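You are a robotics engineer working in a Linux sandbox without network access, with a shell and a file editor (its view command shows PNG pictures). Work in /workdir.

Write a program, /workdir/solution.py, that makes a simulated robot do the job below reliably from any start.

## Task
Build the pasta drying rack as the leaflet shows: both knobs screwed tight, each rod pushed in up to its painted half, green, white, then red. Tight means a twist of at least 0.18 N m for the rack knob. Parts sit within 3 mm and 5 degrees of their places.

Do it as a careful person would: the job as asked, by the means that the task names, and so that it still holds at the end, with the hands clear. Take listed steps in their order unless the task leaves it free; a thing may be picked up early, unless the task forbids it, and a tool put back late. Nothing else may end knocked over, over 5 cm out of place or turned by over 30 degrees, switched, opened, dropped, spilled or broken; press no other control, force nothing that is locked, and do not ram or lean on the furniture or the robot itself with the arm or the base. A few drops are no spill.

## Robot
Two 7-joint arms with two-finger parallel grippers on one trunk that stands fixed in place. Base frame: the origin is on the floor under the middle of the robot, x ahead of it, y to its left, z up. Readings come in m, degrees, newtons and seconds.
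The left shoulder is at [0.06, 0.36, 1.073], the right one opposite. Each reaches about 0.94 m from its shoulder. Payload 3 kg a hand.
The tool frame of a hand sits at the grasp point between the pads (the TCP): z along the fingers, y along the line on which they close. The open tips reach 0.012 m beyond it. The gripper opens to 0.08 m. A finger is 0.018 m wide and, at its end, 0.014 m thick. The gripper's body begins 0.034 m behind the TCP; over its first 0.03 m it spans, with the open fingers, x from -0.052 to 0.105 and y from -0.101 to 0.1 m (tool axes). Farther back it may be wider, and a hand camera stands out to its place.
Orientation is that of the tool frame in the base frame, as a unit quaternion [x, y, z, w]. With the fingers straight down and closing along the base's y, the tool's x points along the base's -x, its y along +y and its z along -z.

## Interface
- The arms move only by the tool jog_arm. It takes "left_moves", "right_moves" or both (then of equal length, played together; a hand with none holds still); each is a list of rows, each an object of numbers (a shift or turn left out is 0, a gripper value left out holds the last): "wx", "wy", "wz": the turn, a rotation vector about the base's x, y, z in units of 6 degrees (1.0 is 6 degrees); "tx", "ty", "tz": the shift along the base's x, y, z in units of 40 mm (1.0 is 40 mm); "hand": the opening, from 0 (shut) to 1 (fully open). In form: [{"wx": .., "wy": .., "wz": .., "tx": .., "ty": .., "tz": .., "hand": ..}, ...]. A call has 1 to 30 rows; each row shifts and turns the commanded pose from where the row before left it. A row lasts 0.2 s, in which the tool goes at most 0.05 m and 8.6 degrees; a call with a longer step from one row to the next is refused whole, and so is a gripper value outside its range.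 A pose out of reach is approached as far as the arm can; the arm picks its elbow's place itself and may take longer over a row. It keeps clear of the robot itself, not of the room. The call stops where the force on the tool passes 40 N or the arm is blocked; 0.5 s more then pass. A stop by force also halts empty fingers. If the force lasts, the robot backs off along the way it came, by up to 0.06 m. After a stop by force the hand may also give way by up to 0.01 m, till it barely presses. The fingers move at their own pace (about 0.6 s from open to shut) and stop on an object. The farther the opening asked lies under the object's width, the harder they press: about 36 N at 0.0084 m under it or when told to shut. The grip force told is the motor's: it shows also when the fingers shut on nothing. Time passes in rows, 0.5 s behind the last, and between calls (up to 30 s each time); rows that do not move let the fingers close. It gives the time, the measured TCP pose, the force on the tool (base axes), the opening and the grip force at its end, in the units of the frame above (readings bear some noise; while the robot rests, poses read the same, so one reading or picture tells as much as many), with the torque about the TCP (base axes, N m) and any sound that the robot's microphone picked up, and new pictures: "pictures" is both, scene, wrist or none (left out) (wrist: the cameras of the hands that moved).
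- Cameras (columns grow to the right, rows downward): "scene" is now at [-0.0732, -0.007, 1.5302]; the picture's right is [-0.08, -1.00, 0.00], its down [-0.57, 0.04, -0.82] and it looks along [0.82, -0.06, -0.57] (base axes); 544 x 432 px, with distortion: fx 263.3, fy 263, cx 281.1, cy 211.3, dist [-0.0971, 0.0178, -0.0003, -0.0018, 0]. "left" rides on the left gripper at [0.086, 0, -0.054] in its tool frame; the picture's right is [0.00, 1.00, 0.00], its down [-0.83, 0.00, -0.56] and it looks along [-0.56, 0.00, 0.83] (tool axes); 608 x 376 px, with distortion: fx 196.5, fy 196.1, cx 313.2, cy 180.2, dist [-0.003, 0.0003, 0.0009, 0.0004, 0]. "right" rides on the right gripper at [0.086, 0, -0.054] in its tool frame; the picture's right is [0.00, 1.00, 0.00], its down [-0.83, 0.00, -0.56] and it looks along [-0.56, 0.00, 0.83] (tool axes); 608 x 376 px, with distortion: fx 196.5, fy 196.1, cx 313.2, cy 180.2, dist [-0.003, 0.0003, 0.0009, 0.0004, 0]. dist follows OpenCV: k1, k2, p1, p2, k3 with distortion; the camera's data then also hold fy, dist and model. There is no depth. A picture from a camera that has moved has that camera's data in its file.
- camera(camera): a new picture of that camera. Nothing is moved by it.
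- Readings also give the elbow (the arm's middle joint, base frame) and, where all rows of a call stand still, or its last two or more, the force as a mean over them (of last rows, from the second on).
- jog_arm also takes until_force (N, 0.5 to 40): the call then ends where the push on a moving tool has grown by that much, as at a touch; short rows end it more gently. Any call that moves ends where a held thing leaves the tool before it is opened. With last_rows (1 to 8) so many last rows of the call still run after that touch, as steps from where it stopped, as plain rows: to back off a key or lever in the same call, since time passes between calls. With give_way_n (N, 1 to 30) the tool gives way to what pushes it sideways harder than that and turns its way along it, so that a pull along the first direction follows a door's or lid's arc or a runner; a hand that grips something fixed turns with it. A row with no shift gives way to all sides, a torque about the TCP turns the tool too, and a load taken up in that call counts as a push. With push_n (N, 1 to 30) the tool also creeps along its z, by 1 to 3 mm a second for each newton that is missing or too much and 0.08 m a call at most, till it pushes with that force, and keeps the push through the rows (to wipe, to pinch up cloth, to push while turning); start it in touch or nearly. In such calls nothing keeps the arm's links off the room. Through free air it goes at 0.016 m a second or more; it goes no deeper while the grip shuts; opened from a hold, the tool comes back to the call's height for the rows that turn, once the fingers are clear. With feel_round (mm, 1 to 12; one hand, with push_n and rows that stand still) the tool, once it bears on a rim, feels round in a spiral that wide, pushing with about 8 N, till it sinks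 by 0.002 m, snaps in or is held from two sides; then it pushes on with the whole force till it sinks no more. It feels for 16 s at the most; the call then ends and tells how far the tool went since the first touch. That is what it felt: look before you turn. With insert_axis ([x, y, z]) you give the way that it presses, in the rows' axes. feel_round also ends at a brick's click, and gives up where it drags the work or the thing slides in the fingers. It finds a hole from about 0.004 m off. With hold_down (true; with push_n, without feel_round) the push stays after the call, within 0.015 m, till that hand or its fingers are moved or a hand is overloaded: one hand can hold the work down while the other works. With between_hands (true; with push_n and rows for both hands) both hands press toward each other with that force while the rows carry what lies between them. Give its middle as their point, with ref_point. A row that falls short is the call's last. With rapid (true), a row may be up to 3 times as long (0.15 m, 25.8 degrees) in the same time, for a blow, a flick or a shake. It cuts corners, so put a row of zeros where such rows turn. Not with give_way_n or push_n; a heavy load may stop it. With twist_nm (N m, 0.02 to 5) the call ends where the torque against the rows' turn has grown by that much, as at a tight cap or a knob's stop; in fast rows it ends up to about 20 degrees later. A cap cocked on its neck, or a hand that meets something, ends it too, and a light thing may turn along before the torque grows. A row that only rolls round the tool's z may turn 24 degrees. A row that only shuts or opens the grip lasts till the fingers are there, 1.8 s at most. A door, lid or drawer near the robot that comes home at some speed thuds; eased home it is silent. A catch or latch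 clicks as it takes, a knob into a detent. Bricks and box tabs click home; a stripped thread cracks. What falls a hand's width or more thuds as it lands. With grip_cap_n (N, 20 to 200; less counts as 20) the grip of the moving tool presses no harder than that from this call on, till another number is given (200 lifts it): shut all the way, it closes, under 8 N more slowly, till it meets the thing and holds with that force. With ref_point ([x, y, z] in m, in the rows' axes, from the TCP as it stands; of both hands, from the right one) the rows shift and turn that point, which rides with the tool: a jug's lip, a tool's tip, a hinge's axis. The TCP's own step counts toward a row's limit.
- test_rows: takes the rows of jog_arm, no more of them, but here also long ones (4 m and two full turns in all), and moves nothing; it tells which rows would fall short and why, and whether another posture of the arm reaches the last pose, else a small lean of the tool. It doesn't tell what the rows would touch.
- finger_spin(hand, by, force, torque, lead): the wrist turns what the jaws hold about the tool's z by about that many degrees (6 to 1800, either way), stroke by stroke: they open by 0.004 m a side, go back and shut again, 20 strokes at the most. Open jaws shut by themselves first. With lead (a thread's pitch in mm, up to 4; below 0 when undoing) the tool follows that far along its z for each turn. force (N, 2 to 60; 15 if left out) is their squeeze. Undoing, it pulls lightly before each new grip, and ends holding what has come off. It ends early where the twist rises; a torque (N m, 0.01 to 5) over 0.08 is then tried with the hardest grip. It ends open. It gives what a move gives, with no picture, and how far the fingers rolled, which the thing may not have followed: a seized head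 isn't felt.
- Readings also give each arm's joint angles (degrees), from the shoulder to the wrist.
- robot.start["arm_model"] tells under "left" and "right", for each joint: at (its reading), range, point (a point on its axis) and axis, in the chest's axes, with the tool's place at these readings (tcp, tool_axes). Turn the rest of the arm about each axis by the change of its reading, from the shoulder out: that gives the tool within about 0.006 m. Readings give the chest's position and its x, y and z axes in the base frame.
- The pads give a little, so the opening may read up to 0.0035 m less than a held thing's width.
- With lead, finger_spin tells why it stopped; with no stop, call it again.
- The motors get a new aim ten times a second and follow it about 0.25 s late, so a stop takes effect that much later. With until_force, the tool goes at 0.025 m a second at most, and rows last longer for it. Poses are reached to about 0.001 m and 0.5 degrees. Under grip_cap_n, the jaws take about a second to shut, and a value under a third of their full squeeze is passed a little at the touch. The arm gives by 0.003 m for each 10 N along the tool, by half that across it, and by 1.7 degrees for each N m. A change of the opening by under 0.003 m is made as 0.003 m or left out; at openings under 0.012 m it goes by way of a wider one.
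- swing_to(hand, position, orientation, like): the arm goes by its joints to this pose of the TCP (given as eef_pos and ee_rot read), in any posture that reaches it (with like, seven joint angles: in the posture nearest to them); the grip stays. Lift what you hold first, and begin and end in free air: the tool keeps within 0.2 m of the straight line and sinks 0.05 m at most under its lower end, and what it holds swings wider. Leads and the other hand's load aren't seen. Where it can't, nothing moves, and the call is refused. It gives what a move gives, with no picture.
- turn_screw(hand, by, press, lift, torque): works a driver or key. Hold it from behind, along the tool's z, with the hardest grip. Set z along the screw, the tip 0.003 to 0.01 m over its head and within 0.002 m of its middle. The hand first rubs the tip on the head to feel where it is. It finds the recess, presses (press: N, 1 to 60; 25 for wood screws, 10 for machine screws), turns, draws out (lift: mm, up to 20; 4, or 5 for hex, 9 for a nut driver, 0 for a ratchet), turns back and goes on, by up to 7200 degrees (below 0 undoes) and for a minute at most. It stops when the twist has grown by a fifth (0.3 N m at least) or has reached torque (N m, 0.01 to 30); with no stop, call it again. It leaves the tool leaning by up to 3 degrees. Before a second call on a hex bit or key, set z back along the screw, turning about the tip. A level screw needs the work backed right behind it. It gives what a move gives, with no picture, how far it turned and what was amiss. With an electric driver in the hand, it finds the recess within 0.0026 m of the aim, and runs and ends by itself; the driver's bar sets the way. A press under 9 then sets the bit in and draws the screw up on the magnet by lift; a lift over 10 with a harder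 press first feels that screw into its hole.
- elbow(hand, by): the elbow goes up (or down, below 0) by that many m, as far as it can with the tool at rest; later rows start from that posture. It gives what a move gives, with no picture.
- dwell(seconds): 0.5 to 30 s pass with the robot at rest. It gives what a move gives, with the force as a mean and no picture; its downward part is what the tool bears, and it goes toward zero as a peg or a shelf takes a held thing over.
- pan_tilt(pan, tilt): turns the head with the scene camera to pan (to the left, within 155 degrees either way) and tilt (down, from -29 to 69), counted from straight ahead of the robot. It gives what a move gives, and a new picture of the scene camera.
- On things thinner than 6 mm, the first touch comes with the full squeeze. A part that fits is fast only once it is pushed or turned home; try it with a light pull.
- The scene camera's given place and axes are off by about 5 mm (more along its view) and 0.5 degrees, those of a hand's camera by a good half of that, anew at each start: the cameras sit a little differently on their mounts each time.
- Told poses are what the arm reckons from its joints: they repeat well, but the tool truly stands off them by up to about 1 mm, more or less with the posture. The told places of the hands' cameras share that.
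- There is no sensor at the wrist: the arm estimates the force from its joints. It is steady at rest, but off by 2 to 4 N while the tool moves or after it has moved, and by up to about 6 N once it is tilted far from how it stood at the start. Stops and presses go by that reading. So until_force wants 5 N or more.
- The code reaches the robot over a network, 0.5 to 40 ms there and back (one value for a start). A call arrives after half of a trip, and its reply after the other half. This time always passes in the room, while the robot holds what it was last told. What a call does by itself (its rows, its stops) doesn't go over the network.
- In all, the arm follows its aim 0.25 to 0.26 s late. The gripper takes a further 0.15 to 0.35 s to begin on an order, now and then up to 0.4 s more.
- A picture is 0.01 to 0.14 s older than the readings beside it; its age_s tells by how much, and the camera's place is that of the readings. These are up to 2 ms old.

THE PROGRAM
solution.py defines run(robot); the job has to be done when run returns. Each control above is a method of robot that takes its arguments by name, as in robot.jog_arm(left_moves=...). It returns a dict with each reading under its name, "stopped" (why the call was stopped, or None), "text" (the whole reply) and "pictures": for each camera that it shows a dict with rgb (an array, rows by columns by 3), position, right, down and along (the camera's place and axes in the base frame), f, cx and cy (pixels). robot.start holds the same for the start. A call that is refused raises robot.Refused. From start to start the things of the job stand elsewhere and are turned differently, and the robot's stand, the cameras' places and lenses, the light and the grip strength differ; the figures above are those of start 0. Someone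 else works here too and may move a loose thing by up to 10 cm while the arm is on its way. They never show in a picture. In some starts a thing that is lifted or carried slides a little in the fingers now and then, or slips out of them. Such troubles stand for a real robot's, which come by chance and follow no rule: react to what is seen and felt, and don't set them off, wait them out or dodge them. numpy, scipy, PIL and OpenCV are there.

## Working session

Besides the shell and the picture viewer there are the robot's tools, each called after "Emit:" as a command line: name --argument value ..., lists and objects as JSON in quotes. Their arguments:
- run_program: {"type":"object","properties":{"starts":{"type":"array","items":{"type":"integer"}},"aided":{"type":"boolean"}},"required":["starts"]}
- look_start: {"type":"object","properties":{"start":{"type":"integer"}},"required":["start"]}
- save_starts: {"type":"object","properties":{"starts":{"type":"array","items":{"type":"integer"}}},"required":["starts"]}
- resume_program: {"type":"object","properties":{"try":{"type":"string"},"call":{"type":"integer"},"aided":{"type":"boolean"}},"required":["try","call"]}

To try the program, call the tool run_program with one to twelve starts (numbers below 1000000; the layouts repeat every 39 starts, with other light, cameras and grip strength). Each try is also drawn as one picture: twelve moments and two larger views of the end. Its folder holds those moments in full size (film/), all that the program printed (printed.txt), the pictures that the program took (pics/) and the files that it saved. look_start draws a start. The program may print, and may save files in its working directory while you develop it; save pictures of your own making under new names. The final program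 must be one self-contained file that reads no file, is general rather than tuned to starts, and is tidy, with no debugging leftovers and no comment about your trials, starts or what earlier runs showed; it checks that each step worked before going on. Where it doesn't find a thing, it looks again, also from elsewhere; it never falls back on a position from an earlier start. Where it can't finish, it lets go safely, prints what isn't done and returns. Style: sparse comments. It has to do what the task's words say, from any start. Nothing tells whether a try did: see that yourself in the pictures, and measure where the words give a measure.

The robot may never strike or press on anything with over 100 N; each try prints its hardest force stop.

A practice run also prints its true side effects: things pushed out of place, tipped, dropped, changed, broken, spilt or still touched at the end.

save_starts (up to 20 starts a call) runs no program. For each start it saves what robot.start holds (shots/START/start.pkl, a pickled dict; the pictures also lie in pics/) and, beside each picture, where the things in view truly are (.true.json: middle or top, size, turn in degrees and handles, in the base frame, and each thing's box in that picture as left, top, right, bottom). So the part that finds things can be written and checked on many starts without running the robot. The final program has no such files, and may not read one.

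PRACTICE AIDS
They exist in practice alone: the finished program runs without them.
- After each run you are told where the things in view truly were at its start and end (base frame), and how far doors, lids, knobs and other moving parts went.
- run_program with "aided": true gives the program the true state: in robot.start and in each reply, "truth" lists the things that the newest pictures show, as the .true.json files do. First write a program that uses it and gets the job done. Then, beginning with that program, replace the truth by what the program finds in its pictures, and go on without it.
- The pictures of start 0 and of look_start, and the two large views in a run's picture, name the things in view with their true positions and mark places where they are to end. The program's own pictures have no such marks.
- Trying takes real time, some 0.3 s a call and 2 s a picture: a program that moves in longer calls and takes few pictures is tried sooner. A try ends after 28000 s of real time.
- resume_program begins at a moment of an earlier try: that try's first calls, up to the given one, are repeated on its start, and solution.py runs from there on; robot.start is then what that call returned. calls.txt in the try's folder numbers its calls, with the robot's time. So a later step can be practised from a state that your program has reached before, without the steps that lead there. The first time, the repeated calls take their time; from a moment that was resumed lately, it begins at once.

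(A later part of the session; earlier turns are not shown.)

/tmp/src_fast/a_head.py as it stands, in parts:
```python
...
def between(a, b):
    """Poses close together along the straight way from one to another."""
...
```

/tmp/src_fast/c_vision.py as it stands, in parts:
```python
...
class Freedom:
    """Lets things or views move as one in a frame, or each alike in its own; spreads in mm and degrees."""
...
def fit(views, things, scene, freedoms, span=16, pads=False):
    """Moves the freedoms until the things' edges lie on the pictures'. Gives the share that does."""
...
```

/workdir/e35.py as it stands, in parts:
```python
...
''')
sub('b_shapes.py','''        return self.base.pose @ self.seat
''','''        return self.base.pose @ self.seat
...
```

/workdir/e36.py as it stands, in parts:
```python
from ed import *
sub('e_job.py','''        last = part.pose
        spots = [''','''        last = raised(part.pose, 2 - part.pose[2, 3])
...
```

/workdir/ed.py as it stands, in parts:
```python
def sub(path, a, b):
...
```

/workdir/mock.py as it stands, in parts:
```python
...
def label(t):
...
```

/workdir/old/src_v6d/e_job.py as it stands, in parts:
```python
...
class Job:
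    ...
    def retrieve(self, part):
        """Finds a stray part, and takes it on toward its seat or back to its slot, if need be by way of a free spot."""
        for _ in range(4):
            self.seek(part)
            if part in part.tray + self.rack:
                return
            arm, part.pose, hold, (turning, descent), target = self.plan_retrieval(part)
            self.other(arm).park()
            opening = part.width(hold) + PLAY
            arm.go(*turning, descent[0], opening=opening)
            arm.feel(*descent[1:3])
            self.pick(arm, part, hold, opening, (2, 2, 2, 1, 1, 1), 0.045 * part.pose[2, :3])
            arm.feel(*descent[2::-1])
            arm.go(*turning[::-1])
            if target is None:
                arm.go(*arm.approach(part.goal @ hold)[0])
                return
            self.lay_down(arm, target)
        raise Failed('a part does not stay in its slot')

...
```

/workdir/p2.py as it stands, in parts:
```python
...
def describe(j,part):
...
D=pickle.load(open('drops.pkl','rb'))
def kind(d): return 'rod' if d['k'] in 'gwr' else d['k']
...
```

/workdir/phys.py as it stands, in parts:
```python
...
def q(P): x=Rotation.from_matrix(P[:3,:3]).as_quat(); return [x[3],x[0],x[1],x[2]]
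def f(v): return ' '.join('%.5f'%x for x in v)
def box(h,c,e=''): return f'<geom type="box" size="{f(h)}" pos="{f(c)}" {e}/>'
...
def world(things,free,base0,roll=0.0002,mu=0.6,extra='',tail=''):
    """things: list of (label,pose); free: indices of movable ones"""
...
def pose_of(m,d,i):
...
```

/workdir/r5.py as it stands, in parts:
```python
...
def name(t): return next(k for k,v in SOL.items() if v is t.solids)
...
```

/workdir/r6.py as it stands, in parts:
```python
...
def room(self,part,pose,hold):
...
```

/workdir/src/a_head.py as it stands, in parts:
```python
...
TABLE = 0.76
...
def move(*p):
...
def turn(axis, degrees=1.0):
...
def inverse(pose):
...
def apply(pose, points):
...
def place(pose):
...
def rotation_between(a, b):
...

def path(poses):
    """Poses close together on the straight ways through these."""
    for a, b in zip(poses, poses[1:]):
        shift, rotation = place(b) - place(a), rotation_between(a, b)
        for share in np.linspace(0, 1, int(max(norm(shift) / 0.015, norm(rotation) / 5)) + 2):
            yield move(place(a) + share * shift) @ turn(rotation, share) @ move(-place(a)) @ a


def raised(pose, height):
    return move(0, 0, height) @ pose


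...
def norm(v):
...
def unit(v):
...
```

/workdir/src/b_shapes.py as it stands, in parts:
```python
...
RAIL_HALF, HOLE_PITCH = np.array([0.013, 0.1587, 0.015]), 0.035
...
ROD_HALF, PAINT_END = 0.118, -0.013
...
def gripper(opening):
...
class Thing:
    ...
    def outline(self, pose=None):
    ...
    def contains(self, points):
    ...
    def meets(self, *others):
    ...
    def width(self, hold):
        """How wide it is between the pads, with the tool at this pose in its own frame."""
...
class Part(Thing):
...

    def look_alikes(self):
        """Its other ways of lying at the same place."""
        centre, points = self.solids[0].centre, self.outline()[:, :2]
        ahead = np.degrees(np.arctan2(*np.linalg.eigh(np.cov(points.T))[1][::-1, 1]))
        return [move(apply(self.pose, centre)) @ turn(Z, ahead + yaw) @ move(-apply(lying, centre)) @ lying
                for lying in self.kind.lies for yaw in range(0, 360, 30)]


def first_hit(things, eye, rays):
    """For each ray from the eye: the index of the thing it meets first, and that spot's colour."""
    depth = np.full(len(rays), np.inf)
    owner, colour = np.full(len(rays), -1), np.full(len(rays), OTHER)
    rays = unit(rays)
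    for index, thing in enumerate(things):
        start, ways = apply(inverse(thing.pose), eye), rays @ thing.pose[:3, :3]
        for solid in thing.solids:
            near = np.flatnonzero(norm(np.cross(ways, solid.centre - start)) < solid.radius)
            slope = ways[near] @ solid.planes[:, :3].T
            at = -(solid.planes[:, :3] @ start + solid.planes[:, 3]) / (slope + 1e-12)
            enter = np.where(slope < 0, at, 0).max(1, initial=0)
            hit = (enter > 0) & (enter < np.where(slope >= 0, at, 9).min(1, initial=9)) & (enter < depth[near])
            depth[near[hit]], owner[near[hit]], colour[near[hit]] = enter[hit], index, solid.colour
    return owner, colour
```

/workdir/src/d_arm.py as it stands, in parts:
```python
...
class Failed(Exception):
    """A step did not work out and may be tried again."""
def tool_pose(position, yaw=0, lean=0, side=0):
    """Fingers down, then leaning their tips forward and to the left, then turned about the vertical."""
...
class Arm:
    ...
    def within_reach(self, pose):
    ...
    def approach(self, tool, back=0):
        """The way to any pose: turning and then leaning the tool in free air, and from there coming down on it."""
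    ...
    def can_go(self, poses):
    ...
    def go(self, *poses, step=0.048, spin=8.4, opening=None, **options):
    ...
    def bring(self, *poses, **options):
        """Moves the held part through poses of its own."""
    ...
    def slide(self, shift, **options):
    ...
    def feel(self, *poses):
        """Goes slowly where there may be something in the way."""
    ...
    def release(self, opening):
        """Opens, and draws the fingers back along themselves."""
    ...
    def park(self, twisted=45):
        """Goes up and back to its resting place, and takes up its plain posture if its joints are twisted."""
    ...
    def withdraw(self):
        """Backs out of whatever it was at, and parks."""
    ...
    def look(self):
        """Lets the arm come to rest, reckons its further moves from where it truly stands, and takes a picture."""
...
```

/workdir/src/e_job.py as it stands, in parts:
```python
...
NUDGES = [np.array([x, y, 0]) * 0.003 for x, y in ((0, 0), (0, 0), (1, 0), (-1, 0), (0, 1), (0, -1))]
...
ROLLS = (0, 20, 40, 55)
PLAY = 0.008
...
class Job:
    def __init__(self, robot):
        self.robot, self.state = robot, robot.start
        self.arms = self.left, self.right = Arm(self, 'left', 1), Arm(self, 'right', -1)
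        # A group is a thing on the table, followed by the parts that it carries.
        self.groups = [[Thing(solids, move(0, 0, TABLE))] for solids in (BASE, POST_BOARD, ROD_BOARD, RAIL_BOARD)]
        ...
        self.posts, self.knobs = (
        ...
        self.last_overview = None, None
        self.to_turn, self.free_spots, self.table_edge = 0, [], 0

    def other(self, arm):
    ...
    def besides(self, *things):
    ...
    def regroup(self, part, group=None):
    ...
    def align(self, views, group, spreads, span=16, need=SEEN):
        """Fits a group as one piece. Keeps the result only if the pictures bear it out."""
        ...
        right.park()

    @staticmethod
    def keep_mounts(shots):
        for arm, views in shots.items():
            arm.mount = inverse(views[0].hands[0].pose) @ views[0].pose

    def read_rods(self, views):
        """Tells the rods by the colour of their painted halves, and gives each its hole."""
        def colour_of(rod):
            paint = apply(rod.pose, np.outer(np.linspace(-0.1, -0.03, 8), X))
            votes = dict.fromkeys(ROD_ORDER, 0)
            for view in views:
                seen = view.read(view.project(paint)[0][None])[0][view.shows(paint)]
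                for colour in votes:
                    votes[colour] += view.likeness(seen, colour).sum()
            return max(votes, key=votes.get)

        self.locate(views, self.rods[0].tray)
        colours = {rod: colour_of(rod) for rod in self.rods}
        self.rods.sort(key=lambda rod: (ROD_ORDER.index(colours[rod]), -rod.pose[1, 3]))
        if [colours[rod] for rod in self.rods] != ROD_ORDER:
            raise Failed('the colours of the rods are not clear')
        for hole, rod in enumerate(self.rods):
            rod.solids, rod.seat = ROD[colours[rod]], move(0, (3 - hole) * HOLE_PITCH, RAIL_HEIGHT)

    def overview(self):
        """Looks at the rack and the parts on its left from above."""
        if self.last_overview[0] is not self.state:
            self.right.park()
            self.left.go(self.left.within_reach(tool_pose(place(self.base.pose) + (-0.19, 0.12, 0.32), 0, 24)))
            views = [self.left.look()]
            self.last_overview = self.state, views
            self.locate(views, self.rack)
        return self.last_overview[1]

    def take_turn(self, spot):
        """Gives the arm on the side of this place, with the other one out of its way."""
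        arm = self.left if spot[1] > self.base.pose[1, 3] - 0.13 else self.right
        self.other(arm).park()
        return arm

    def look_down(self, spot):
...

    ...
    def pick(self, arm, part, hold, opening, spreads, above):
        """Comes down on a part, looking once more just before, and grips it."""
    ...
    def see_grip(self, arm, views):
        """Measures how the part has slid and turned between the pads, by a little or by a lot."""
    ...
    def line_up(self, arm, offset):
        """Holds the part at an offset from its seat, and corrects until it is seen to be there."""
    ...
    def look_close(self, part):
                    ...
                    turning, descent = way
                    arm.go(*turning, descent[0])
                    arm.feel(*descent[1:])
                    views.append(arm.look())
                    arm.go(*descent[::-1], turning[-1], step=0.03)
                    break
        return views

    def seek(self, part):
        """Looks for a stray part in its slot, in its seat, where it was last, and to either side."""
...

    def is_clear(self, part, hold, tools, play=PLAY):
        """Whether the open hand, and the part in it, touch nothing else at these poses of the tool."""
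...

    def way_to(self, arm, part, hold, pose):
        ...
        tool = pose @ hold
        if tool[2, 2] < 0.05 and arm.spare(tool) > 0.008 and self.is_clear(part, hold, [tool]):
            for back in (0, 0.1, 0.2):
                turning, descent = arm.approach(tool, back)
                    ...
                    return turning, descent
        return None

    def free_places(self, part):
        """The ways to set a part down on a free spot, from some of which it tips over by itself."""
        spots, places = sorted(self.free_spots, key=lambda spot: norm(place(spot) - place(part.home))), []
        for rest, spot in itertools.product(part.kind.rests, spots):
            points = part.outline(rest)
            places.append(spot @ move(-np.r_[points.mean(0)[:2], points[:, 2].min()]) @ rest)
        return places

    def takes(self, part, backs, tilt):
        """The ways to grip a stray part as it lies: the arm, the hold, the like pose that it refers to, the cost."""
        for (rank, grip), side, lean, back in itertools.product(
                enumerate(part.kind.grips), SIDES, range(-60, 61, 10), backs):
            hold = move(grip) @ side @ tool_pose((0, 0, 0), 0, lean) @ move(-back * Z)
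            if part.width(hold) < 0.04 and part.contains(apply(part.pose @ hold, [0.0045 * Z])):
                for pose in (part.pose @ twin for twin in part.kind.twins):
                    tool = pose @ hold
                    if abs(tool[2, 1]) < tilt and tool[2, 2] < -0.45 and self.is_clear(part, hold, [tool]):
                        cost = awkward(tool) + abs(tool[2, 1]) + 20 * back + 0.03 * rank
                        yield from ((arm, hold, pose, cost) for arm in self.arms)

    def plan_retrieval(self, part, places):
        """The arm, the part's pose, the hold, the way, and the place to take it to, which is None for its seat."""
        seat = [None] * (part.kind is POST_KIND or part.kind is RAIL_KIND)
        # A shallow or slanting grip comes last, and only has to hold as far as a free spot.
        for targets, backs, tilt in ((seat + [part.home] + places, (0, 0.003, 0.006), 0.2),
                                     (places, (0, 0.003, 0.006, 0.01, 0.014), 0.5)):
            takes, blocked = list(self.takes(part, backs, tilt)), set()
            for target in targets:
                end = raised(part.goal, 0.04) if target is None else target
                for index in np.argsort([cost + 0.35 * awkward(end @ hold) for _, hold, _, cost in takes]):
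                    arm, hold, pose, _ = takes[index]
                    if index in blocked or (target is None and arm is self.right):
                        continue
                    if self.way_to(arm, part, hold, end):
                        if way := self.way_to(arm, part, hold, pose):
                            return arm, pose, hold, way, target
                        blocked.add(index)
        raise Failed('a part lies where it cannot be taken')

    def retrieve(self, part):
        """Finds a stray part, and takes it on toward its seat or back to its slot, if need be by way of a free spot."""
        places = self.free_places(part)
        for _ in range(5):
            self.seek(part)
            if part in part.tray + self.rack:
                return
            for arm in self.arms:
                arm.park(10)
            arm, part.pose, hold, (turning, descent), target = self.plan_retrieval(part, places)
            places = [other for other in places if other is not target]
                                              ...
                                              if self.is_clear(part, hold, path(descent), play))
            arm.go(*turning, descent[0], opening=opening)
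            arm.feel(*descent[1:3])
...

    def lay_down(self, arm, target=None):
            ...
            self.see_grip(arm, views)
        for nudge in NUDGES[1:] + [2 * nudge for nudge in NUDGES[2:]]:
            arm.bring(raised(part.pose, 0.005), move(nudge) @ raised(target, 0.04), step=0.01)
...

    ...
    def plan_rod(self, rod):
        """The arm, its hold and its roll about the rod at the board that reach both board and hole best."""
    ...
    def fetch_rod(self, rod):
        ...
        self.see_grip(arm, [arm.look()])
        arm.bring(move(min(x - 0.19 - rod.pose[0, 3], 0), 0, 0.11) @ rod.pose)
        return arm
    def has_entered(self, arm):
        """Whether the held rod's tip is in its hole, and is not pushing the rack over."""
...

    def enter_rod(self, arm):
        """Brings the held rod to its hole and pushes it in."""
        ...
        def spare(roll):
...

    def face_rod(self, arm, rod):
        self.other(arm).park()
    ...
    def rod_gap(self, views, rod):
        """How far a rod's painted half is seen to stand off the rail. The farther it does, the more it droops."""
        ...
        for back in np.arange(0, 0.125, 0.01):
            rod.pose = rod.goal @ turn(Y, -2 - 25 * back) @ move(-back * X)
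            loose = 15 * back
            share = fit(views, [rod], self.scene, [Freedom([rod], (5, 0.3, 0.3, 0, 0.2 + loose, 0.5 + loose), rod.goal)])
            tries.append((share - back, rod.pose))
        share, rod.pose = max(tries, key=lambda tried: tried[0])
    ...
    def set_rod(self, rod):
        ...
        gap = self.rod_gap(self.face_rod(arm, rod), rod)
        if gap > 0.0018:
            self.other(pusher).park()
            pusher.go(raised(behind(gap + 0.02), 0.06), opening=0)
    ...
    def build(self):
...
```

```bash
cd /workdir && python3 - <<'E'
from ed import *
between('b_shapes.py','    def look_alikes(','def first_hit(','''    def spine(self):
        """Points along its length."""
        middle, size = self.box.mean(0), np.ptp(self.box, axis=0)
        half = np.eye(3)[size.argmax()] * size / 2
        return apply(self.pose, np.linspace(middle - half, middle + half, 21))

    def look_alikes(self):
        """Its other ways of lying at the same place."""
        centre, points = self.solids[0].centre, self.outline()[:, :2]
        ahead = np.degrees(np.arctan2(*np.linalg.eigh(np.cov(points.T))[1][::-1, 1]))
        return [move(apply(self.pose, centre)) @ turn(Z, ahead + yaw) @ move(-apply(lying, centre)) @ lying
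                for lying in self.kind.lies for yaw in range(0, 360, 30)]


''')
between('e_job.py','    def is_clear(','    def free_places(','''    def hand_is_clear(self, opening, tools, part):
        """Whether the hand touches nothing but this part at these poses."""
        hand, others = Thing(gripper(round(opening, 3)), None), self.besides(part)
        for hand.pose in tools:
            if hand.outline()[:, 2].min() < TABLE + 0.002 or hand.meets(*others):
                return False
        return True

    def is_clear(self, part, hold, opening, tools):
        """Whether the open hand, and the part in it, touch nothing at these poses of the tool."""
        load, others = Thing(part.solids, inverse(hold)), self.besides(part, part.tray[0])
        if not self.hand_is_clear(opening, tools, part) or load.meets(Thing(gripper(round(opening, 3)), np.eye(4))):
            return False
        return not any(Thing(part.solids, raised(tool @ load.pose, 0.005)).meets(*others) for tool in tools)

    def way_to(self, arm, part, hold, pose, shut=False):
        """A free way for the arm to the part in this pose, from above or from the front, if there is one."""
        tool, opening = pose @ hold, 0 if shut else part.width(hold) + PLAY
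        if (tool[2, 2] < 0.05 and arm.spare(tool, tool @ move(-0.04 * Z)) > 0.008
                and self.is_clear(part, hold, opening, [tool])):
            for back in (0, 0.1, 0.2):
                turning, descent = arm.approach(tool, back)
                way = descent[::-1] + turning[-1:]
                if (arm.spare(*way) > 0.008 and self.is_clear(part, hold, opening, path(way))
                        and arm.can_go(turning + descent)):
                    return turning, descent
        return None

''')
between('a_head.py','def path(','def raised(','''def path(poses):
    """Poses close together on the straight ways through these."""
    steps = []
    for a, b in zip(poses, poses[1:]):
        shift, rotation = place(b) - place(a), rotation_between(a, b)
        shares = np.linspace(0, 1, int(max(norm(shift) / 0.015, norm(rotation) / 5)) + 2)
        steps += [move(place(a) + share * shift) @ turn(rotation, share) @ move(-place(a)) @ a for share in shares]
    return steps


''')
sub('e_job.py','''            if part.width(hold) < 0.04 and part.contains(apply(part.pose @ hold, [0.0045 * Z])):''','''            opening = part.width(hold) + PLAY
            if opening < 0.05 and part.contains(apply(part.pose @ hold, [0.0045 * Z])):''')
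sub('e_job.py','self.is_clear(part, hold, [tool]):\n                        cost','self.is_clear(part, hold, opening, [tool]):\n                        cost')
sub('e_job.py','''        raise Failed('a part lies where it cannot be taken')

''','''        return None

    def shifts(self, part):
        """The pushes that may free a part: toward the robot, or to the left along itself, as far as there is room."""
        spine, others = part.spine() - 0.008 * Z, self.besides(part)
        length = unit((spine[-1] - spine[0]) * [1, 1, 0])
        for way, most in ((-X, 0.05), (np.copysign(1, length[1]) * length, 0.2)):
            steps = np.arange(0.022, most, 0.004)
            yield way * next((s for s in steps if any(thing.contains(spine + s * way) for thing in others)), most)

    def plan_push(self, part):
        """The arm, its way down behind a part that cannot be gripped, and where its shut fingers are to go then."""
        for shift, point, rise, arm in itertools.product(
                self.shifts(part), part.spine()[[10, 6, 14, 2, 18]], np.arange(0.003, 0.026, 0.003), self.arms):
            way, bearing = unit(shift), arm.bearing(point)
            across = np.degrees(np.arctan2(way[1], way[0]))
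            for yaw, lean in [(across + yaw, 0) for yaw in range(0, 360, 90)] + [(bearing, n) for n in (20, 40, 55)]:
                tool = tool_pose(point + rise * Z, yaw, lean)
                if not part.contains(apply(tool, [0.005 * Z])):
                    continue
                while part.meets(Thing(gripper(0), move(0.004 * way) @ tool)) or part.contains([place(tool)]):
                    tool = move(-0.003 * way) @ tool
                end = move(shift + 0.005 * way) @ tool
                if arm.spare(end) > 0.008 and self.hand_is_clear(0, path([tool, end]), part):
                    if found := self.way_to(arm, part, inverse(part.pose) @ tool, part.pose, shut=True):
                        return arm, found, end
        raise Failed('a part lies where it cannot be taken')

    def push(self, part):
        if self.pushes[part] == 3:
            raise Failed('a part does not come free')
        arm, (turning, descent), end = self.plan_push(part)
        self.pushes[part] += 1
        arm.go(*turning, descent[0], opening=0)
        arm.feel(*descent[1:])
        arm.go(end, step=0.004, until_force=12)
        arm.slide(0.005 * unit(place(descent[-1]) - place(end)) + 0.003 * Z)
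        arm.feel(*arm.approach(arm.aim, descent[2][0, 3] - descent[1][0, 3])[1][2::-1])
        arm.park()

''')
between('e_job.py','            arm, part.pose, hold, (turning, descent), target = self.plan','            arm.go(*turning, descent[0], opening=opening)','''            if not (plan := self.plan_retrieval(part, places)):
                self.push(part)
                continue
            arm, part.pose, hold, (turning, descent), target = plan
            places = [other for other in places if other is not target]
            opening = next(opening for opening in part.width(hold) + PLAY * np.array([3, 2, 1])
                           if self.is_clear(part, hold, opening, path(descent)))
''')
sub('e_job.py','''        for _ in range(5):
            self.seek(part)''','''        for _ in range(6):
            self.seek(part)''')
sub('e_job.py','''        self.to_turn, self.free_spots, self.table_edge = 0, [], 0
''','''        self.to_turn, self.table_edge, self.free_spots, self.pushes = 0, 0, [], collections.Counter()
''')
# lay_down
between('e_job.py','''        arm.go(*turning, descent[0])
        arm.feel(*descent[1:3])
        with contextlib''','        for nudge in NUDGES[1:]','''        arm.go(*turning, descent[0])
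        arm.feel(*descent[1:3])
        views = [arm.look()]
        if in_slot and self.align(views, part.tray, (3, 3, 0, 0, 0, 0.7)):
            target = part.home
        with contextlib.suppress(Failed):
            self.see_grip(arm, views)
''')
sub('e_job.py','''                    for arm in self.arms:
                        arm.withdraw()
                if again > 1''','''                    for arm in sorted(self.arms, key=lambda arm: arm.held is not None):
                        arm.withdraw()
                if again > 1''')
# rods
sub('e_job.py','min(x - 0.19 - rod.pose[0, 3], 0)','min(x - 0.165 - rod.pose[0, 3], 0)')
between('e_job.py','    def enter_rod(','    def face_rod(','''    @staticmethod
    def best_roll(arm, rod, hold):
        """The roll about the rod with which the arm best reaches its seat."""
        return turn(X, max(ROLLS, key=lambda roll: min(arm.spare(rod.goal @ turn(X, roll) @ hold), 0.02) - 5e-5 * roll))

    def enter_rod(self, arm):
        """Brings the held rod to its hole and pushes it in."""
        rod, eye = arm.held, self.other(arm)
        clear, roll = ROD_HALF + RAIL_HALF[0] + 0.01, self.best_roll(arm, rod, inverse(arm.grip))

        def before(back, aside):
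            return move(aside - back * X) @ roll

        arm.bring(rod.goal @ before(clear + 0.024, 0.04 * Z))
        eye.go(eye.within_reach(rod.goal @ tool_pose((-0.11, 0.19 * eye.side, 0.12), -65 * eye.side, 40)))
        for nudge in NUDGES:
            self.line_up(arm, before(clear + 0.005, 0.018 * Z))
            arm.bring(*(rod.goal @ before(clear - gone, np.roll(nudge, 1)) for gone in (-0.005, 0.004, 0.023)),
                      step=0.005)
            if self.has_entered(arm):
                return self.push_in(arm, roll)
            arm.slide(-0.025 * rod.pose[:3, 0], step=0.01)
        raise Failed('a rod does not go in')

    def push_in(self, arm, roll):
        """Pushes the held rod on to its painted half, or as far as the arm reaches, and lets go."""
        rod = arm.held
        beyond_reach = 1.3 * max(0.007 - arm.spare(rod.goal @ roll @ inverse(arm.grip)), 0)
        arm.bring(rod.goal @ move(-(beyond_reach + 0.012) * X) @ roll, step=0.015)
        arm.bring(rod.goal @ move(-(beyond_reach - 0.0028) * X) @ roll, step=0.004)
        arm.release(0.02)
        self.regroup(rod, self.rack)

    def take_hanging_rod(self, rod):
        """Grips a rod that hangs half way out of its hole, holds it level and pushes it in."""
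        arm, hold, _ = self.plan_rod(rod)
        roll = self.best_roll(arm, rod, hold)
        self.other(arm).park()
        self.regroup(rod)
        rod.pose = rod.pose @ roll
        arm.go(raised(rod.pose @ move(0.05 * Z) @ hold, 0.04), opening=0.023)
        self.pick(arm, rod, hold, 0.023, (2, 1, 1, 0, 0.3, 0.3), 0.05 * Z)
        arm.bring(rod.goal @ move((inverse(rod.goal) @ rod.pose)[0, 3] * X) @ roll, step=0.004)
        self.push_in(arm, roll)
        return arm

''')
sub('e_job.py','''            rod.pose = rod.goal @ turn(Y, -2 - 25 * back) @ move(-back * X)
            loose = 15 * back
            share = fit(views, [rod], self.scene, [Freedom([rod], (5, 0.3, 0.3, 0, 0.2 + loose, 0.5 + loose), rod.goal)])
''','''            hole, loose = rod.goal @ turn(Y, -2 - 25 * back), 15 * back
            rod.pose = hole @ move(-back * X)
            share = fit(views, [rod], self.scene, [Freedom([rod], (5, 0.3, 0.3, 0, 0.2 + loose, 0.5 + loose), hole)])
''')
sub('e_job.py','''        if gap > 0.0018:
''','''        if gap > 0.03:
            gap = self.rod_gap(self.face_rod(self.take_hanging_rod(rod), rod), rod)
        if gap > 0.0018:
''')
E
cat > p3.py <<'E'
# planner with pushes (physics) on library cases: p3.py pkl-of-results
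from p2 import *
import phys,mujoco
def hand_xml(P):
    g=''.join(phys.box((.009,.007,.008),(0,s*.007,.0015))+phys.box((.009,.008,.012),(0,s*.014,-.018)) for s in(-1,1))+phys.box((.034,.1,.03),(0,0,-.064))
    return f'<body name="hand" mocap="true" pos="{phys.f(P[:3,3])}" quat="{phys.f(phys.q(P))}"/><body name="h2" pos="{phys.f(P[:3,3])}" quat="{phys.f(phys.q(P))}" gravcomp="1"><freejoint/>{g}</body>'
def shove(j,d,start,end,mu=.5):
    things=[(label(t),t.pose) for t in j.scene]; free={i for i,t in enumerate(j.scene) if t not in j.rack}
    m,D_=phys.world(things,free,d['b0'],mu=mu,extra=hand_xml(start),tail='<equality><weld body1="hand" body2="h2" solref="0.01 1"/></equality>')
    mujoco.mj_step(m,D_,200); n=int(norm(place(end)-place(start))/.04/.01)
    for k in range(n): D_.mocap_pos[0]=place(start)+(place(end)-place(start))*(k+1)/n; mujoco.mj_step(m,D_,10)
    for k in range(60): D_.mocap_pos[0]+=0.002*Z+0.0005*unit(place(start)-place(end))*(k<10); mujoco.mj_step(m,D_,10)
    mujoco.mj_step(m,D_,300)
    for i,t in enumerate(j.scene): t.pose=phys.pose_of(m,D_,i)
def one(n):
    d=D[n]; j,part=build(d); out=f"{n} s{d['start']} {d['k']} {describe(j,part)}:"; r='loop'; first=[place(b.pose) for b in j.boards]
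    if part.pose[2,3]<0.7: return 'floor',out
    places=j.free_places(part); pushes=0
    for k in range(6):
        t0=time.time(); plan=j.plan_retrieval(part,places)
        if not plan:
            try:
                if pushes==3: raise Failed
                arm,(tu,de),end=j.plan_push(part); pushes+=1
            except Failed: out+=' NO %.0fs'%(time.time()-t0); r='no'; break
            shove(j,d,de[-1],end); out+=f' push{((place(end)-place(de[-1]))[:2]*100).round()} z%.0f %.0fs {describe(j,part)};'%((end[2,3]-TABLE)*1000,time.time()-t0); continue
        arm,pose,hold,way,target=plan; places=[p for p in places if p is not target]
        dest='seat' if target is None else 'home' if np.allclose(target,part.home) else 'spot'
        out+=f' {arm.name[0]}>{dest}'
        if dest!='spot': r='ok'; break
        part.pose=target
    return r,out+' mv%.0f'%(1000*max(norm(place(b.pose)-f) for b,f in zip(j.boards,first)))
if __name__=='__main__':
    R=pickle.load(open(sys.argv[1],'rb'))
    with Pool(2) as P:
        for r,o in P.map(one,[n for n,(r,o) in R.items() if r in('no','loop')],1): print(r,o)
E
export OMP_NUM_THREADS=1; time python3 p3.py p2_v7a.pkl
```

```text
ok 21 s1 rail at[-0.09 -0.01] z0 ax(90,0): push[-3.  0.] z32 1s at[-0.1  -0.01] z-0 ax(90,-0); push[-3.  0.] z33 1s at[-0.12 -0.01] z-0 ax(90,-0); r>spot l>seat mv31
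ok 35 s2 post at[-0.08  0.08] z0 ax(-90,-0): push[-0.  4.] z15 3s at[-0.08  0.11] z0 ax(-90,-0); l>spot l>spot l>seat mv0
ok 82 s4 w at[-0.24 -0.19] z-0 ax(-0,-0): l>spot r>home mv0
ok 102 s6 post at[-0.08 -0.14] z-0 ax(-87,14): push[-3. -0.] z40 1s at[-0.11 -0.14] z-0 ax(-104,13); push[-3.  0.] z40 1s at[-0.13 -0.14] z-0 ax(-112,12); r>spot l>seat mv10
no 128 s7 knob at[0.01 0.09] z22 ax(77,-0): NO 10s mv0
no 230 s13 knob at[-0.01  0.19] z0 ax(-154,-0): NO 4s mv0
ok 259 s15 rail at[-0.12 -0.  ] z7 ax(78,-3): push[-5. -0.] z39 2s at[-0.17  0.01] z1 ax(59,5); l>seat mv7
no 307 s18 post at[-0.09 -0.1 ] z1 ax(-88,7): push[-3.  0.] z35 3s at[-0.1 -0.1] z1 ax(-98,7); push[-3.  0.] z41 3s at[-0.12 -0.1 ] z1 ax(-103,7); push[-3.  0.] z29 1s at[-0.14 -0.1 ] z1 ax(-107,6); NO 1s mv31
ok 323 s19 post at[ 0.08 -0.1 ] z1 ax(-59,-11): push[-3.  0.] z51 9s at[ 0.08 -0.1 ] z1 ax(-55,-13); l>spot l>spot l>seat mv0
ok 328 s19 rail at[-0.09  0.  ] z-0 ax(90,0): push[-3. -0.] z32 1s at[-0.1  0. ] z-0 ax(90,-0); push[-3.  0.] z33 1s at[-0.12  0.  ] z-0 ax(90,-0); l>spot l>seat mv32
ok 345 s20 rail at[-0.09  0.  ] z1 ax(90,0): push[-3.  0.] z32 1s at[-0.09  0.  ] z-0 ax(90,0); push[-3.  0.] z33 1s at[-0.12  0.  ] z-0 ax(90,-0); r>spot l>seat mv28
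ok 375 s22 post at[-0.09 -0.03] z0 ax(-89,-0): push[-0. 14.] z27 5s at[-0.09  0.11] z0 ax(-89,-0); l>spot l>seat mv0
no 412 s24 rail at[-0.09  0.  ] z1 ax(90,-0): push[-3.  0.] z33 1s at[-0.09  0.  ] z-0 ax(90,0); push[-0.  6.] z25 4s at[-0.09  0.06] z-0 ax(90,0); push[-0.  3.] z16 3s at[-0.09  0.08] z-0 ax(90,0); NO 0s mv22
ok 453 s26 g at[-0.2   0.07] z6 ax(4,5): l>spot r>home mv0
ok 481 s28 rail at[ 0. -0.] z236 ax(89,-0): push[-5. -0.] z254 16s at[-0.13  0.  ] z22 ax(92,-0); l>seat mv0
no 515 s30 rail at[ 0.09 -0.01] z-0 ax(90,-0): NO 8s mv0
ok 566 s33 rail at[-0.09  0.01] z1 ax(90,-0): push[-3.  0.] z33 1s at[-0.1   0.01] z-0 ax(90,0); push[-0.  6.] z16 3s at[-0.1   0.06] z-0 ax(90,-0); push[-3.  0.] z16 3s at[-0.11  0.06] z-0 ax(95,0); l>spot l>seat mv25
ok 634 s37 rail at[-0.09 -0.  ] z1 ax(90,-0): push[-3.  0.] z33 1s at[-0.09 -0.  ] z-0 ax(90,-0); push[0. 7.] z25 4s at[-0.09  0.06] z-0 ax(90,0); push[-3.  0.] z16 3s at[-0.11  0.06] z-0 ax(96,0); l>spot l>seat mv26
ok 651 s38 rail at[0. 0.] z236 ax(90,-0): push[-5.  0.] z269 20s at[-0.09  0.  ] z22 ax(93,-0); l>home mv0
real	1m21.707s
user	2m20.905s
sys	0m0.244s
```

```bash
cd /workdir && mkdir -p old/src_v7b && cp src/* old/src_v7b/ && wc -l src/* && cat mk.sh && cat src/a_head.py src/b_shapes.py
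```

```text
   80 src/a_head.py
  185 src/b_shapes.py
  262 src/c_vision.py
  192 src/d_arm.py
  833 src/e_job.py
    4 src/x_run.py
 1556 total
#!/bin/bash
cd /workdir; cat src/[a-z]_*.py > solution.py
[ "$1" = final ] || cat devlog.py >> solution.py
python3 -m py_compile solution.py && wc -l solution.py
"""Builds the pasta drying rack: posts, rail, knobs, then the rods by colour."""
import collections
import contextlib
import functools
import itertools

import cv2
import numpy as np
from scipy.spatial import ConvexHull
from scipy.spatial.transform import Rotation

X, Y, Z = np.eye(3)
TABLE = 0.76
WOOD, DARK, GREEN, WHITE, RED, BLACK, OTHER = range(7)


# ---------------------------------------------------------------- poses (4 x 4)

def move(*p):
    pose = np.eye(4)
    pose[:3, 3] = p[0] if len(p) == 1 else p
    return pose


def turn(axis, degrees=1.0):
    pose = np.eye(4)
    pose[:3, :3] = Rotation.from_rotvec(np.asarray(axis, float) * degrees, degrees=True).as_matrix()
    return pose


def inverse(pose):
    return np.linalg.inv(pose)


def apply(pose, points):
    return np.asarray(points, float) @ pose[:3, :3].T + pose[:3, 3]


def place(pose):
    return pose[:3, 3].copy()


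def heading(pose):
    return np.degrees(np.arctan2(pose[1, 0], pose[0, 0]))


def rotation_between(a, b):
    return Rotation.from_matrix(b[:3, :3] @ a[:3, :3].T).as_rotvec(degrees=True)


def path(poses):
    """Poses close together on the straight ways through these."""
    steps = []
    for a, b in zip(poses, poses[1:]):
        shift, rotation = place(b) - place(a), rotation_between(a, b)
        shares = np.linspace(0, 1, int(max(norm(shift) / 0.015, norm(rotation) / 5)) + 2)
        steps += [move(place(a) + share * shift) @ turn(rotation, share) @ move(-place(a)) @ a for share in shares]
    return steps


def raised(pose, height):
    return move(0, 0, height) @ pose


def level(pose):
    return move(place(pose)) @ turn(Z, heading(pose))


def swung(pose, centre, degrees):
    """The pose turned about the vertical through a point."""
    return move(centre) @ turn(Z, degrees) @ move(-centre) @ pose


def norm(v):
    return np.linalg.norm(v, axis=-1)


def unit(v):
    return v / (norm(v)[..., None] + 1e-12)


# ---------------------------------------------------------------- shapes of the kit

class Solid:
    """A convex piece. Each edge is: its ends, its two faces' normals, the way outward."""

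    def __init__(self, colour, points, holes=()):
        points = np.array(points, float)
        hull = ConvexHull(points)
        self.colour = colour
        self.planes = np.unique(hull.equations.round(6), axis=0)
        self.centre = (points.min(0) + points.max(0)) / 2
        self.radius = norm(points - self.centre).max()
        edges = []
        for i, k in itertools.product(range(len(hull.simplices)), range(3)):
            j = hull.neighbors[i, k]
            a, b = hull.equations[[i, j], :3]
            if j > i and a @ b < 0.999:
                edges.append([*points[np.delete(hull.simplices[i], k)], a, b, a + b])
        self.first_hole = len(edges)
        for rim, normal in holes:
            for a, b in zip(rim, np.roll(rim, 1, 0)):
                edges.append([a, b, normal, normal, unit((a + b) / 2 - rim.mean(0))])
        self.edges = np.array(edges)
        self.outline = np.vstack([np.linspace(a, b, int(norm(b - a) / 0.012) + 2) for a, b in self.edges[:, :2]])


def ring(centre, axis, radius, corners=24):
    angle = (np.arange(corners) + 0.5) * 2 * np.pi / corners
    u, v = np.roll(axis, 1), np.roll(axis, 2)
    return np.array(centre) + radius / np.cos(np.pi / corners) ** (1 if corners == 4 else 0.5) * (
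        np.outer(np.cos(angle), u) + np.outer(np.sin(angle), v))


def block(colour, half_x, half_y, low, high, at=(0, 0), holes=()):
    return Solid(colour, list(itertools.product(
        (at[0] - half_x, at[0] + half_x), (at[1] - half_y, at[1] + half_y), (low, high))), holes)


def turned(colour, axis, profile, holes=()):
    return Solid(colour, np.vstack([ring(axis * t, axis, r) for t, r in profile]), holes)


SOCKET_Y, SOCKET_FLOOR, BASE_TOP, COLLAR_TOP = 0.14, 0.007, 0.0214, 0.0377
TENON, POST_TOP, STUD_TOP = 0.031, 0.191, 0.229
RAIL_HALF, HOLE_PITCH = np.array([0.013, 0.1587, 0.015]), 0.035
RAIL_HEIGHT, RAIL_TOP = (SOCKET_FLOOR + POST_TOP + k * RAIL_HALF[2] for k in (1, 2))
ROD_HALF, PAINT_END = 0.118, -0.013
BOARD_TOP, HOLDER_TOP, PEDESTAL_TOP, RAIL_REST, ROD_REST = 0.0132, 0.047, 0.034, 0.037, 0.0295
HOLDERS = [(0.004, -0.055), (0.076, -0.055)]
PEDESTALS = [(-0.075, 0.025), (-0.075, -0.055)]
CRADLES = [0.036 * k for k in range(3, -4, -1)]

BASE = [block(WOOD, 0.0692, 0.1694, 0.0007, BASE_TOP)] + [
    block(WOOD, 0.0195, 0.0195, BASE_TOP, COLLAR_TOP, (0, y), [(ring((0, y, COLLAR_TOP), Z, 0.008, 4), Z)])
    for y in (-SOCKET_Y, SOCKET_Y)]
POST = [block(WOOD, 0.0115, 0.0115, TENON, POST_TOP), block(WOOD, 0.0075, 0.0075, 0, TENON),
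        turned(OTHER, Z, [(POST_TOP, 0.004), (STUD_TOP, 0.004)])]
RAIL = [block(WOOD, RAIL_HALF[0], RAIL_HALF[1], -RAIL_HALF[2], RAIL_HALF[2], holes=(
    [(ring((s * 0.0118, k * HOLE_PITCH, 0), X, 0.006, 16), s * X) for k in range(-3, 4) for s in (-1, 1)]
    + [(ring((0, y, s * 0.013), Z, 0.0042, 12), s * Z) for y in (-SOCKET_Y, SOCKET_Y) for s in (-1, 1)]))]
KNOB = [turned(WOOD, Z, [(0.0006, 0.0159), (0.0204, 0.0159), (0.024, 0.01395), (0.0262, 0.01115)],
               [(ring((0, 0, 0.0006), Z, 0.0042, 12), -Z)])]
ROD = {colour: [turned(colour, X, [(-ROD_HALF, 0.0052), (-0.115, 0.0075), (PAINT_END, 0.0075)]),
                turned(WOOD, X, [(PAINT_END, 0.006), (0.114, 0.006), (ROD_HALF, 0.004)])]
       for colour in (GREEN, WHITE, RED, OTHER)}
POST_BOARD = ([block(DARK, 0.1095, 0.0995, 0.0005, BOARD_TOP)]
              + [block(DARK, 0.0145, 0.0145, BOARD_TOP, HOLDER_TOP, at) for at in HOLDERS]
              + [block(DARK, 0.022, 0.022, BOARD_TOP, PEDESTAL_TOP, at) for at in PEDESTALS])
RAIL_BOARD = ([block(DARK, 0.0345, 0.1695, 0.0005, BOARD_TOP)]
              + [block(OTHER, 0.025, 0.004, BOARD_TOP, 0.0215, (0, y)) for y in (-0.086, 0.086)])
ROD_BOARD = ([block(DARK, 0.1445, 0.1205, 0.0005, BOARD_TOP)]
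             + [block(OTHER, 0.005, 0.12, BOARD_TOP, 0.0265, (x, 0)) for x in (-0.098, 0.098)])


@functools.cache
def gripper(opening):
    solids = [block(OTHER, 0.034, 0.102, -0.16, -0.033), block(OTHER, 0.035, 0.03, -0.085, -0.034, (0.07, 0)),
              turned(OTHER, Z, [(-0.26, 0.052), (-0.055, 0.052)])]
    for side in (-1, 1):
        solids.append(block(BLACK, 0.0086, 0.0048, -0.0068, 0.0094, (0.0003, side * (opening / 2 + 0.0047))))
        for outline in ([(0.0096, 0.009), (0.0155, 0.009), (0.0096, -0.007), (0.018, -0.007)],
                        [(0.0096, -0.007), (0.019, -0.007), (0.032, -0.024), (0.033, -0.036), (0.008, -0.036)]):
            solids.append(Solid(OTHER, [(x, side * (opening / 2 + y), z) for y, z in outline for x in (-0.009, 0.009)]))
    return solids


def turns(axis, step):
    return [turn(axis, angle) for angle in range(0, 360, step)]


# For a stray part: the points to take it by, how it may lie, the turns that leave it alike, and how to set it down.
Kind = collections.namedtuple('Kind', 'grips lies twins rests')
UPRIGHT, ON_SIDE = np.eye(4), turn(Y, 90)
POST_KIND = Kind([z * Z for z in (0.14, 0.09, 0.208, 0.178, 0.045, 0.014)],
                 [move(-0.1, 0, 0.0115) @ ON_SIDE, UPRIGHT], turns(Z, 90), [ON_SIDE, UPRIGHT])
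RAIL_KIND = Kind([y * Y for y in (0.0175, -0.0525, 0.0875)], [move(0, 0, 0.015), move(0, 0, 0.013) @ ON_SIDE],
                 [a @ b for a in turns(Z, 180) for b in turns(Y, 180)], [UPRIGHT, ON_SIDE, turn(Y, 25), turn(Y, -25)])
KNOB_KIND = Kind([0.014 * Z], [UPRIGHT, move(-0.013, 0, 0.016) @ ON_SIDE, move(0, 0, 0.0265) @ turn(Y, 180)],
                 turns(Z, 15), [turn(Y, tip) for tip in (0, 90, 110, 180)])
ROD_KIND = Kind([x * X for x in (-0.03, 0.015, -0.06, 0.05, -0.085, 0.08, -0.107, 0.107)], [move(0, 0, 0.007)],
                turns(X, 15), [UPRIGHT])


class Thing:
    def __init__(self, solids, pose):
        self.solids, self.pose = solids, pose
        self.points = np.vstack([solid.outline for solid in solids])
        self.box = np.array(list(itertools.product(*zip(self.points.min(0), self.points.max(0)))))

    def outline(self, pose=None):
        return apply(self.pose if pose is None else pose, self.points)

    def distance(self, pose):
        """How far its farthest corner is from where it would be in another pose."""
        return norm(self.outline(pose) - self.outline()).max()

    def contains(self, points):
        local = apply(inverse(self.pose), points)
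        local = local[((local > self.box[0]) & (local < self.box[-1])).all(1)]
        return len(local) > 0 and any(
            (local @ s.planes[:, :3].T < -s.planes[:, 3]).all(1).any() for s in self.solids)

    def meets(self, *others):
        mine = self.outline()
        low, high = mine.min(0), mine.max(0)
        for other in others:
            box = apply(other.pose, other.box)
            if (box.min(0) < high).all() and (box.max(0) > low).all():
                if other.contains(mine) or self.contains(other.outline()):
                    return True
        return False

    def width(self, hold):
        """How wide it is between the pads, with the tool at this pose in its own frame."""
        solid = min(self.solids, key=lambda solid: (solid.planes @ hold[:, 3]).max())
        return np.ptp(solid.edges[:, :2] @ hold[:3, 1])


class Part(Thing):
    """A piece of the kit. It has a slot on the board that leads its tray, and a seat on the base."""

    def __init__(self, solids, kind, tray, slot, base, seat=None):
        self.kind, self.tray, self.slot, self.base, self.seat = kind, tray, slot, base, seat
        super().__init__(solids, self.home)
        tray.append(self)

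    @property
    def home(self):
        return self.tray[0].pose @ self.slot

    @property
    def goal(self):
        return self.base.pose @ self.seat

    def spine(self):
        """Points along its length."""
        middle, size = self.box.mean(0), np.ptp(self.box, axis=0)
        half = np.eye(3)[size.argmax()] * size / 2
        return apply(self.pose, np.linspace(middle - half, middle + half, 21))

    def look_alikes(self):
        """Its other ways of lying at the same place."""
        centre, points = self.solids[0].centre, self.outline()[:, :2]
        ahead = np.degrees(np.arctan2(*np.linalg.eigh(np.cov(points.T))[1][::-1, 1]))
        return [move(apply(self.pose, centre)) @ turn(Z, ahead + yaw) @ move(-apply(lying, centre)) @ lying
                for lying in self.kind.lies for yaw in range(0, 360, 30)]


def first_hit(things, eye, rays):
    """For each ray from the eye: the index of the thing it meets first, and that spot's colour."""
    depth = np.full(len(rays), np.inf)
    owner, colour = np.full(len(rays), -1), np.full(len(rays), OTHER)
    rays = unit(rays)
    for index, thing in enumerate(things):
        start, ways = apply(inverse(thing.pose), eye), rays @ thing.pose[:3, :3]
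        for solid in thing.solids:
            near = np.flatnonzero(norm(np.cross(ways, solid.centre - start)) < solid.radius)
            slope = ways[near] @ solid.planes[:, :3].T
            at = -(solid.planes[:, :3] @ start + solid.planes[:, 3]) / (slope + 1e-12)
            enter = np.where(slope < 0, at, 0).max(1, initial=0)
            hit = (enter > 0) & (enter < np.where(slope >= 0, at, 9).min(1, initial=9)) & (enter < depth[near])
            depth[near[hit]], owner[near[hit]], colour[near[hit]] = enter[hit], index, solid.colour
    return owner, colour
```

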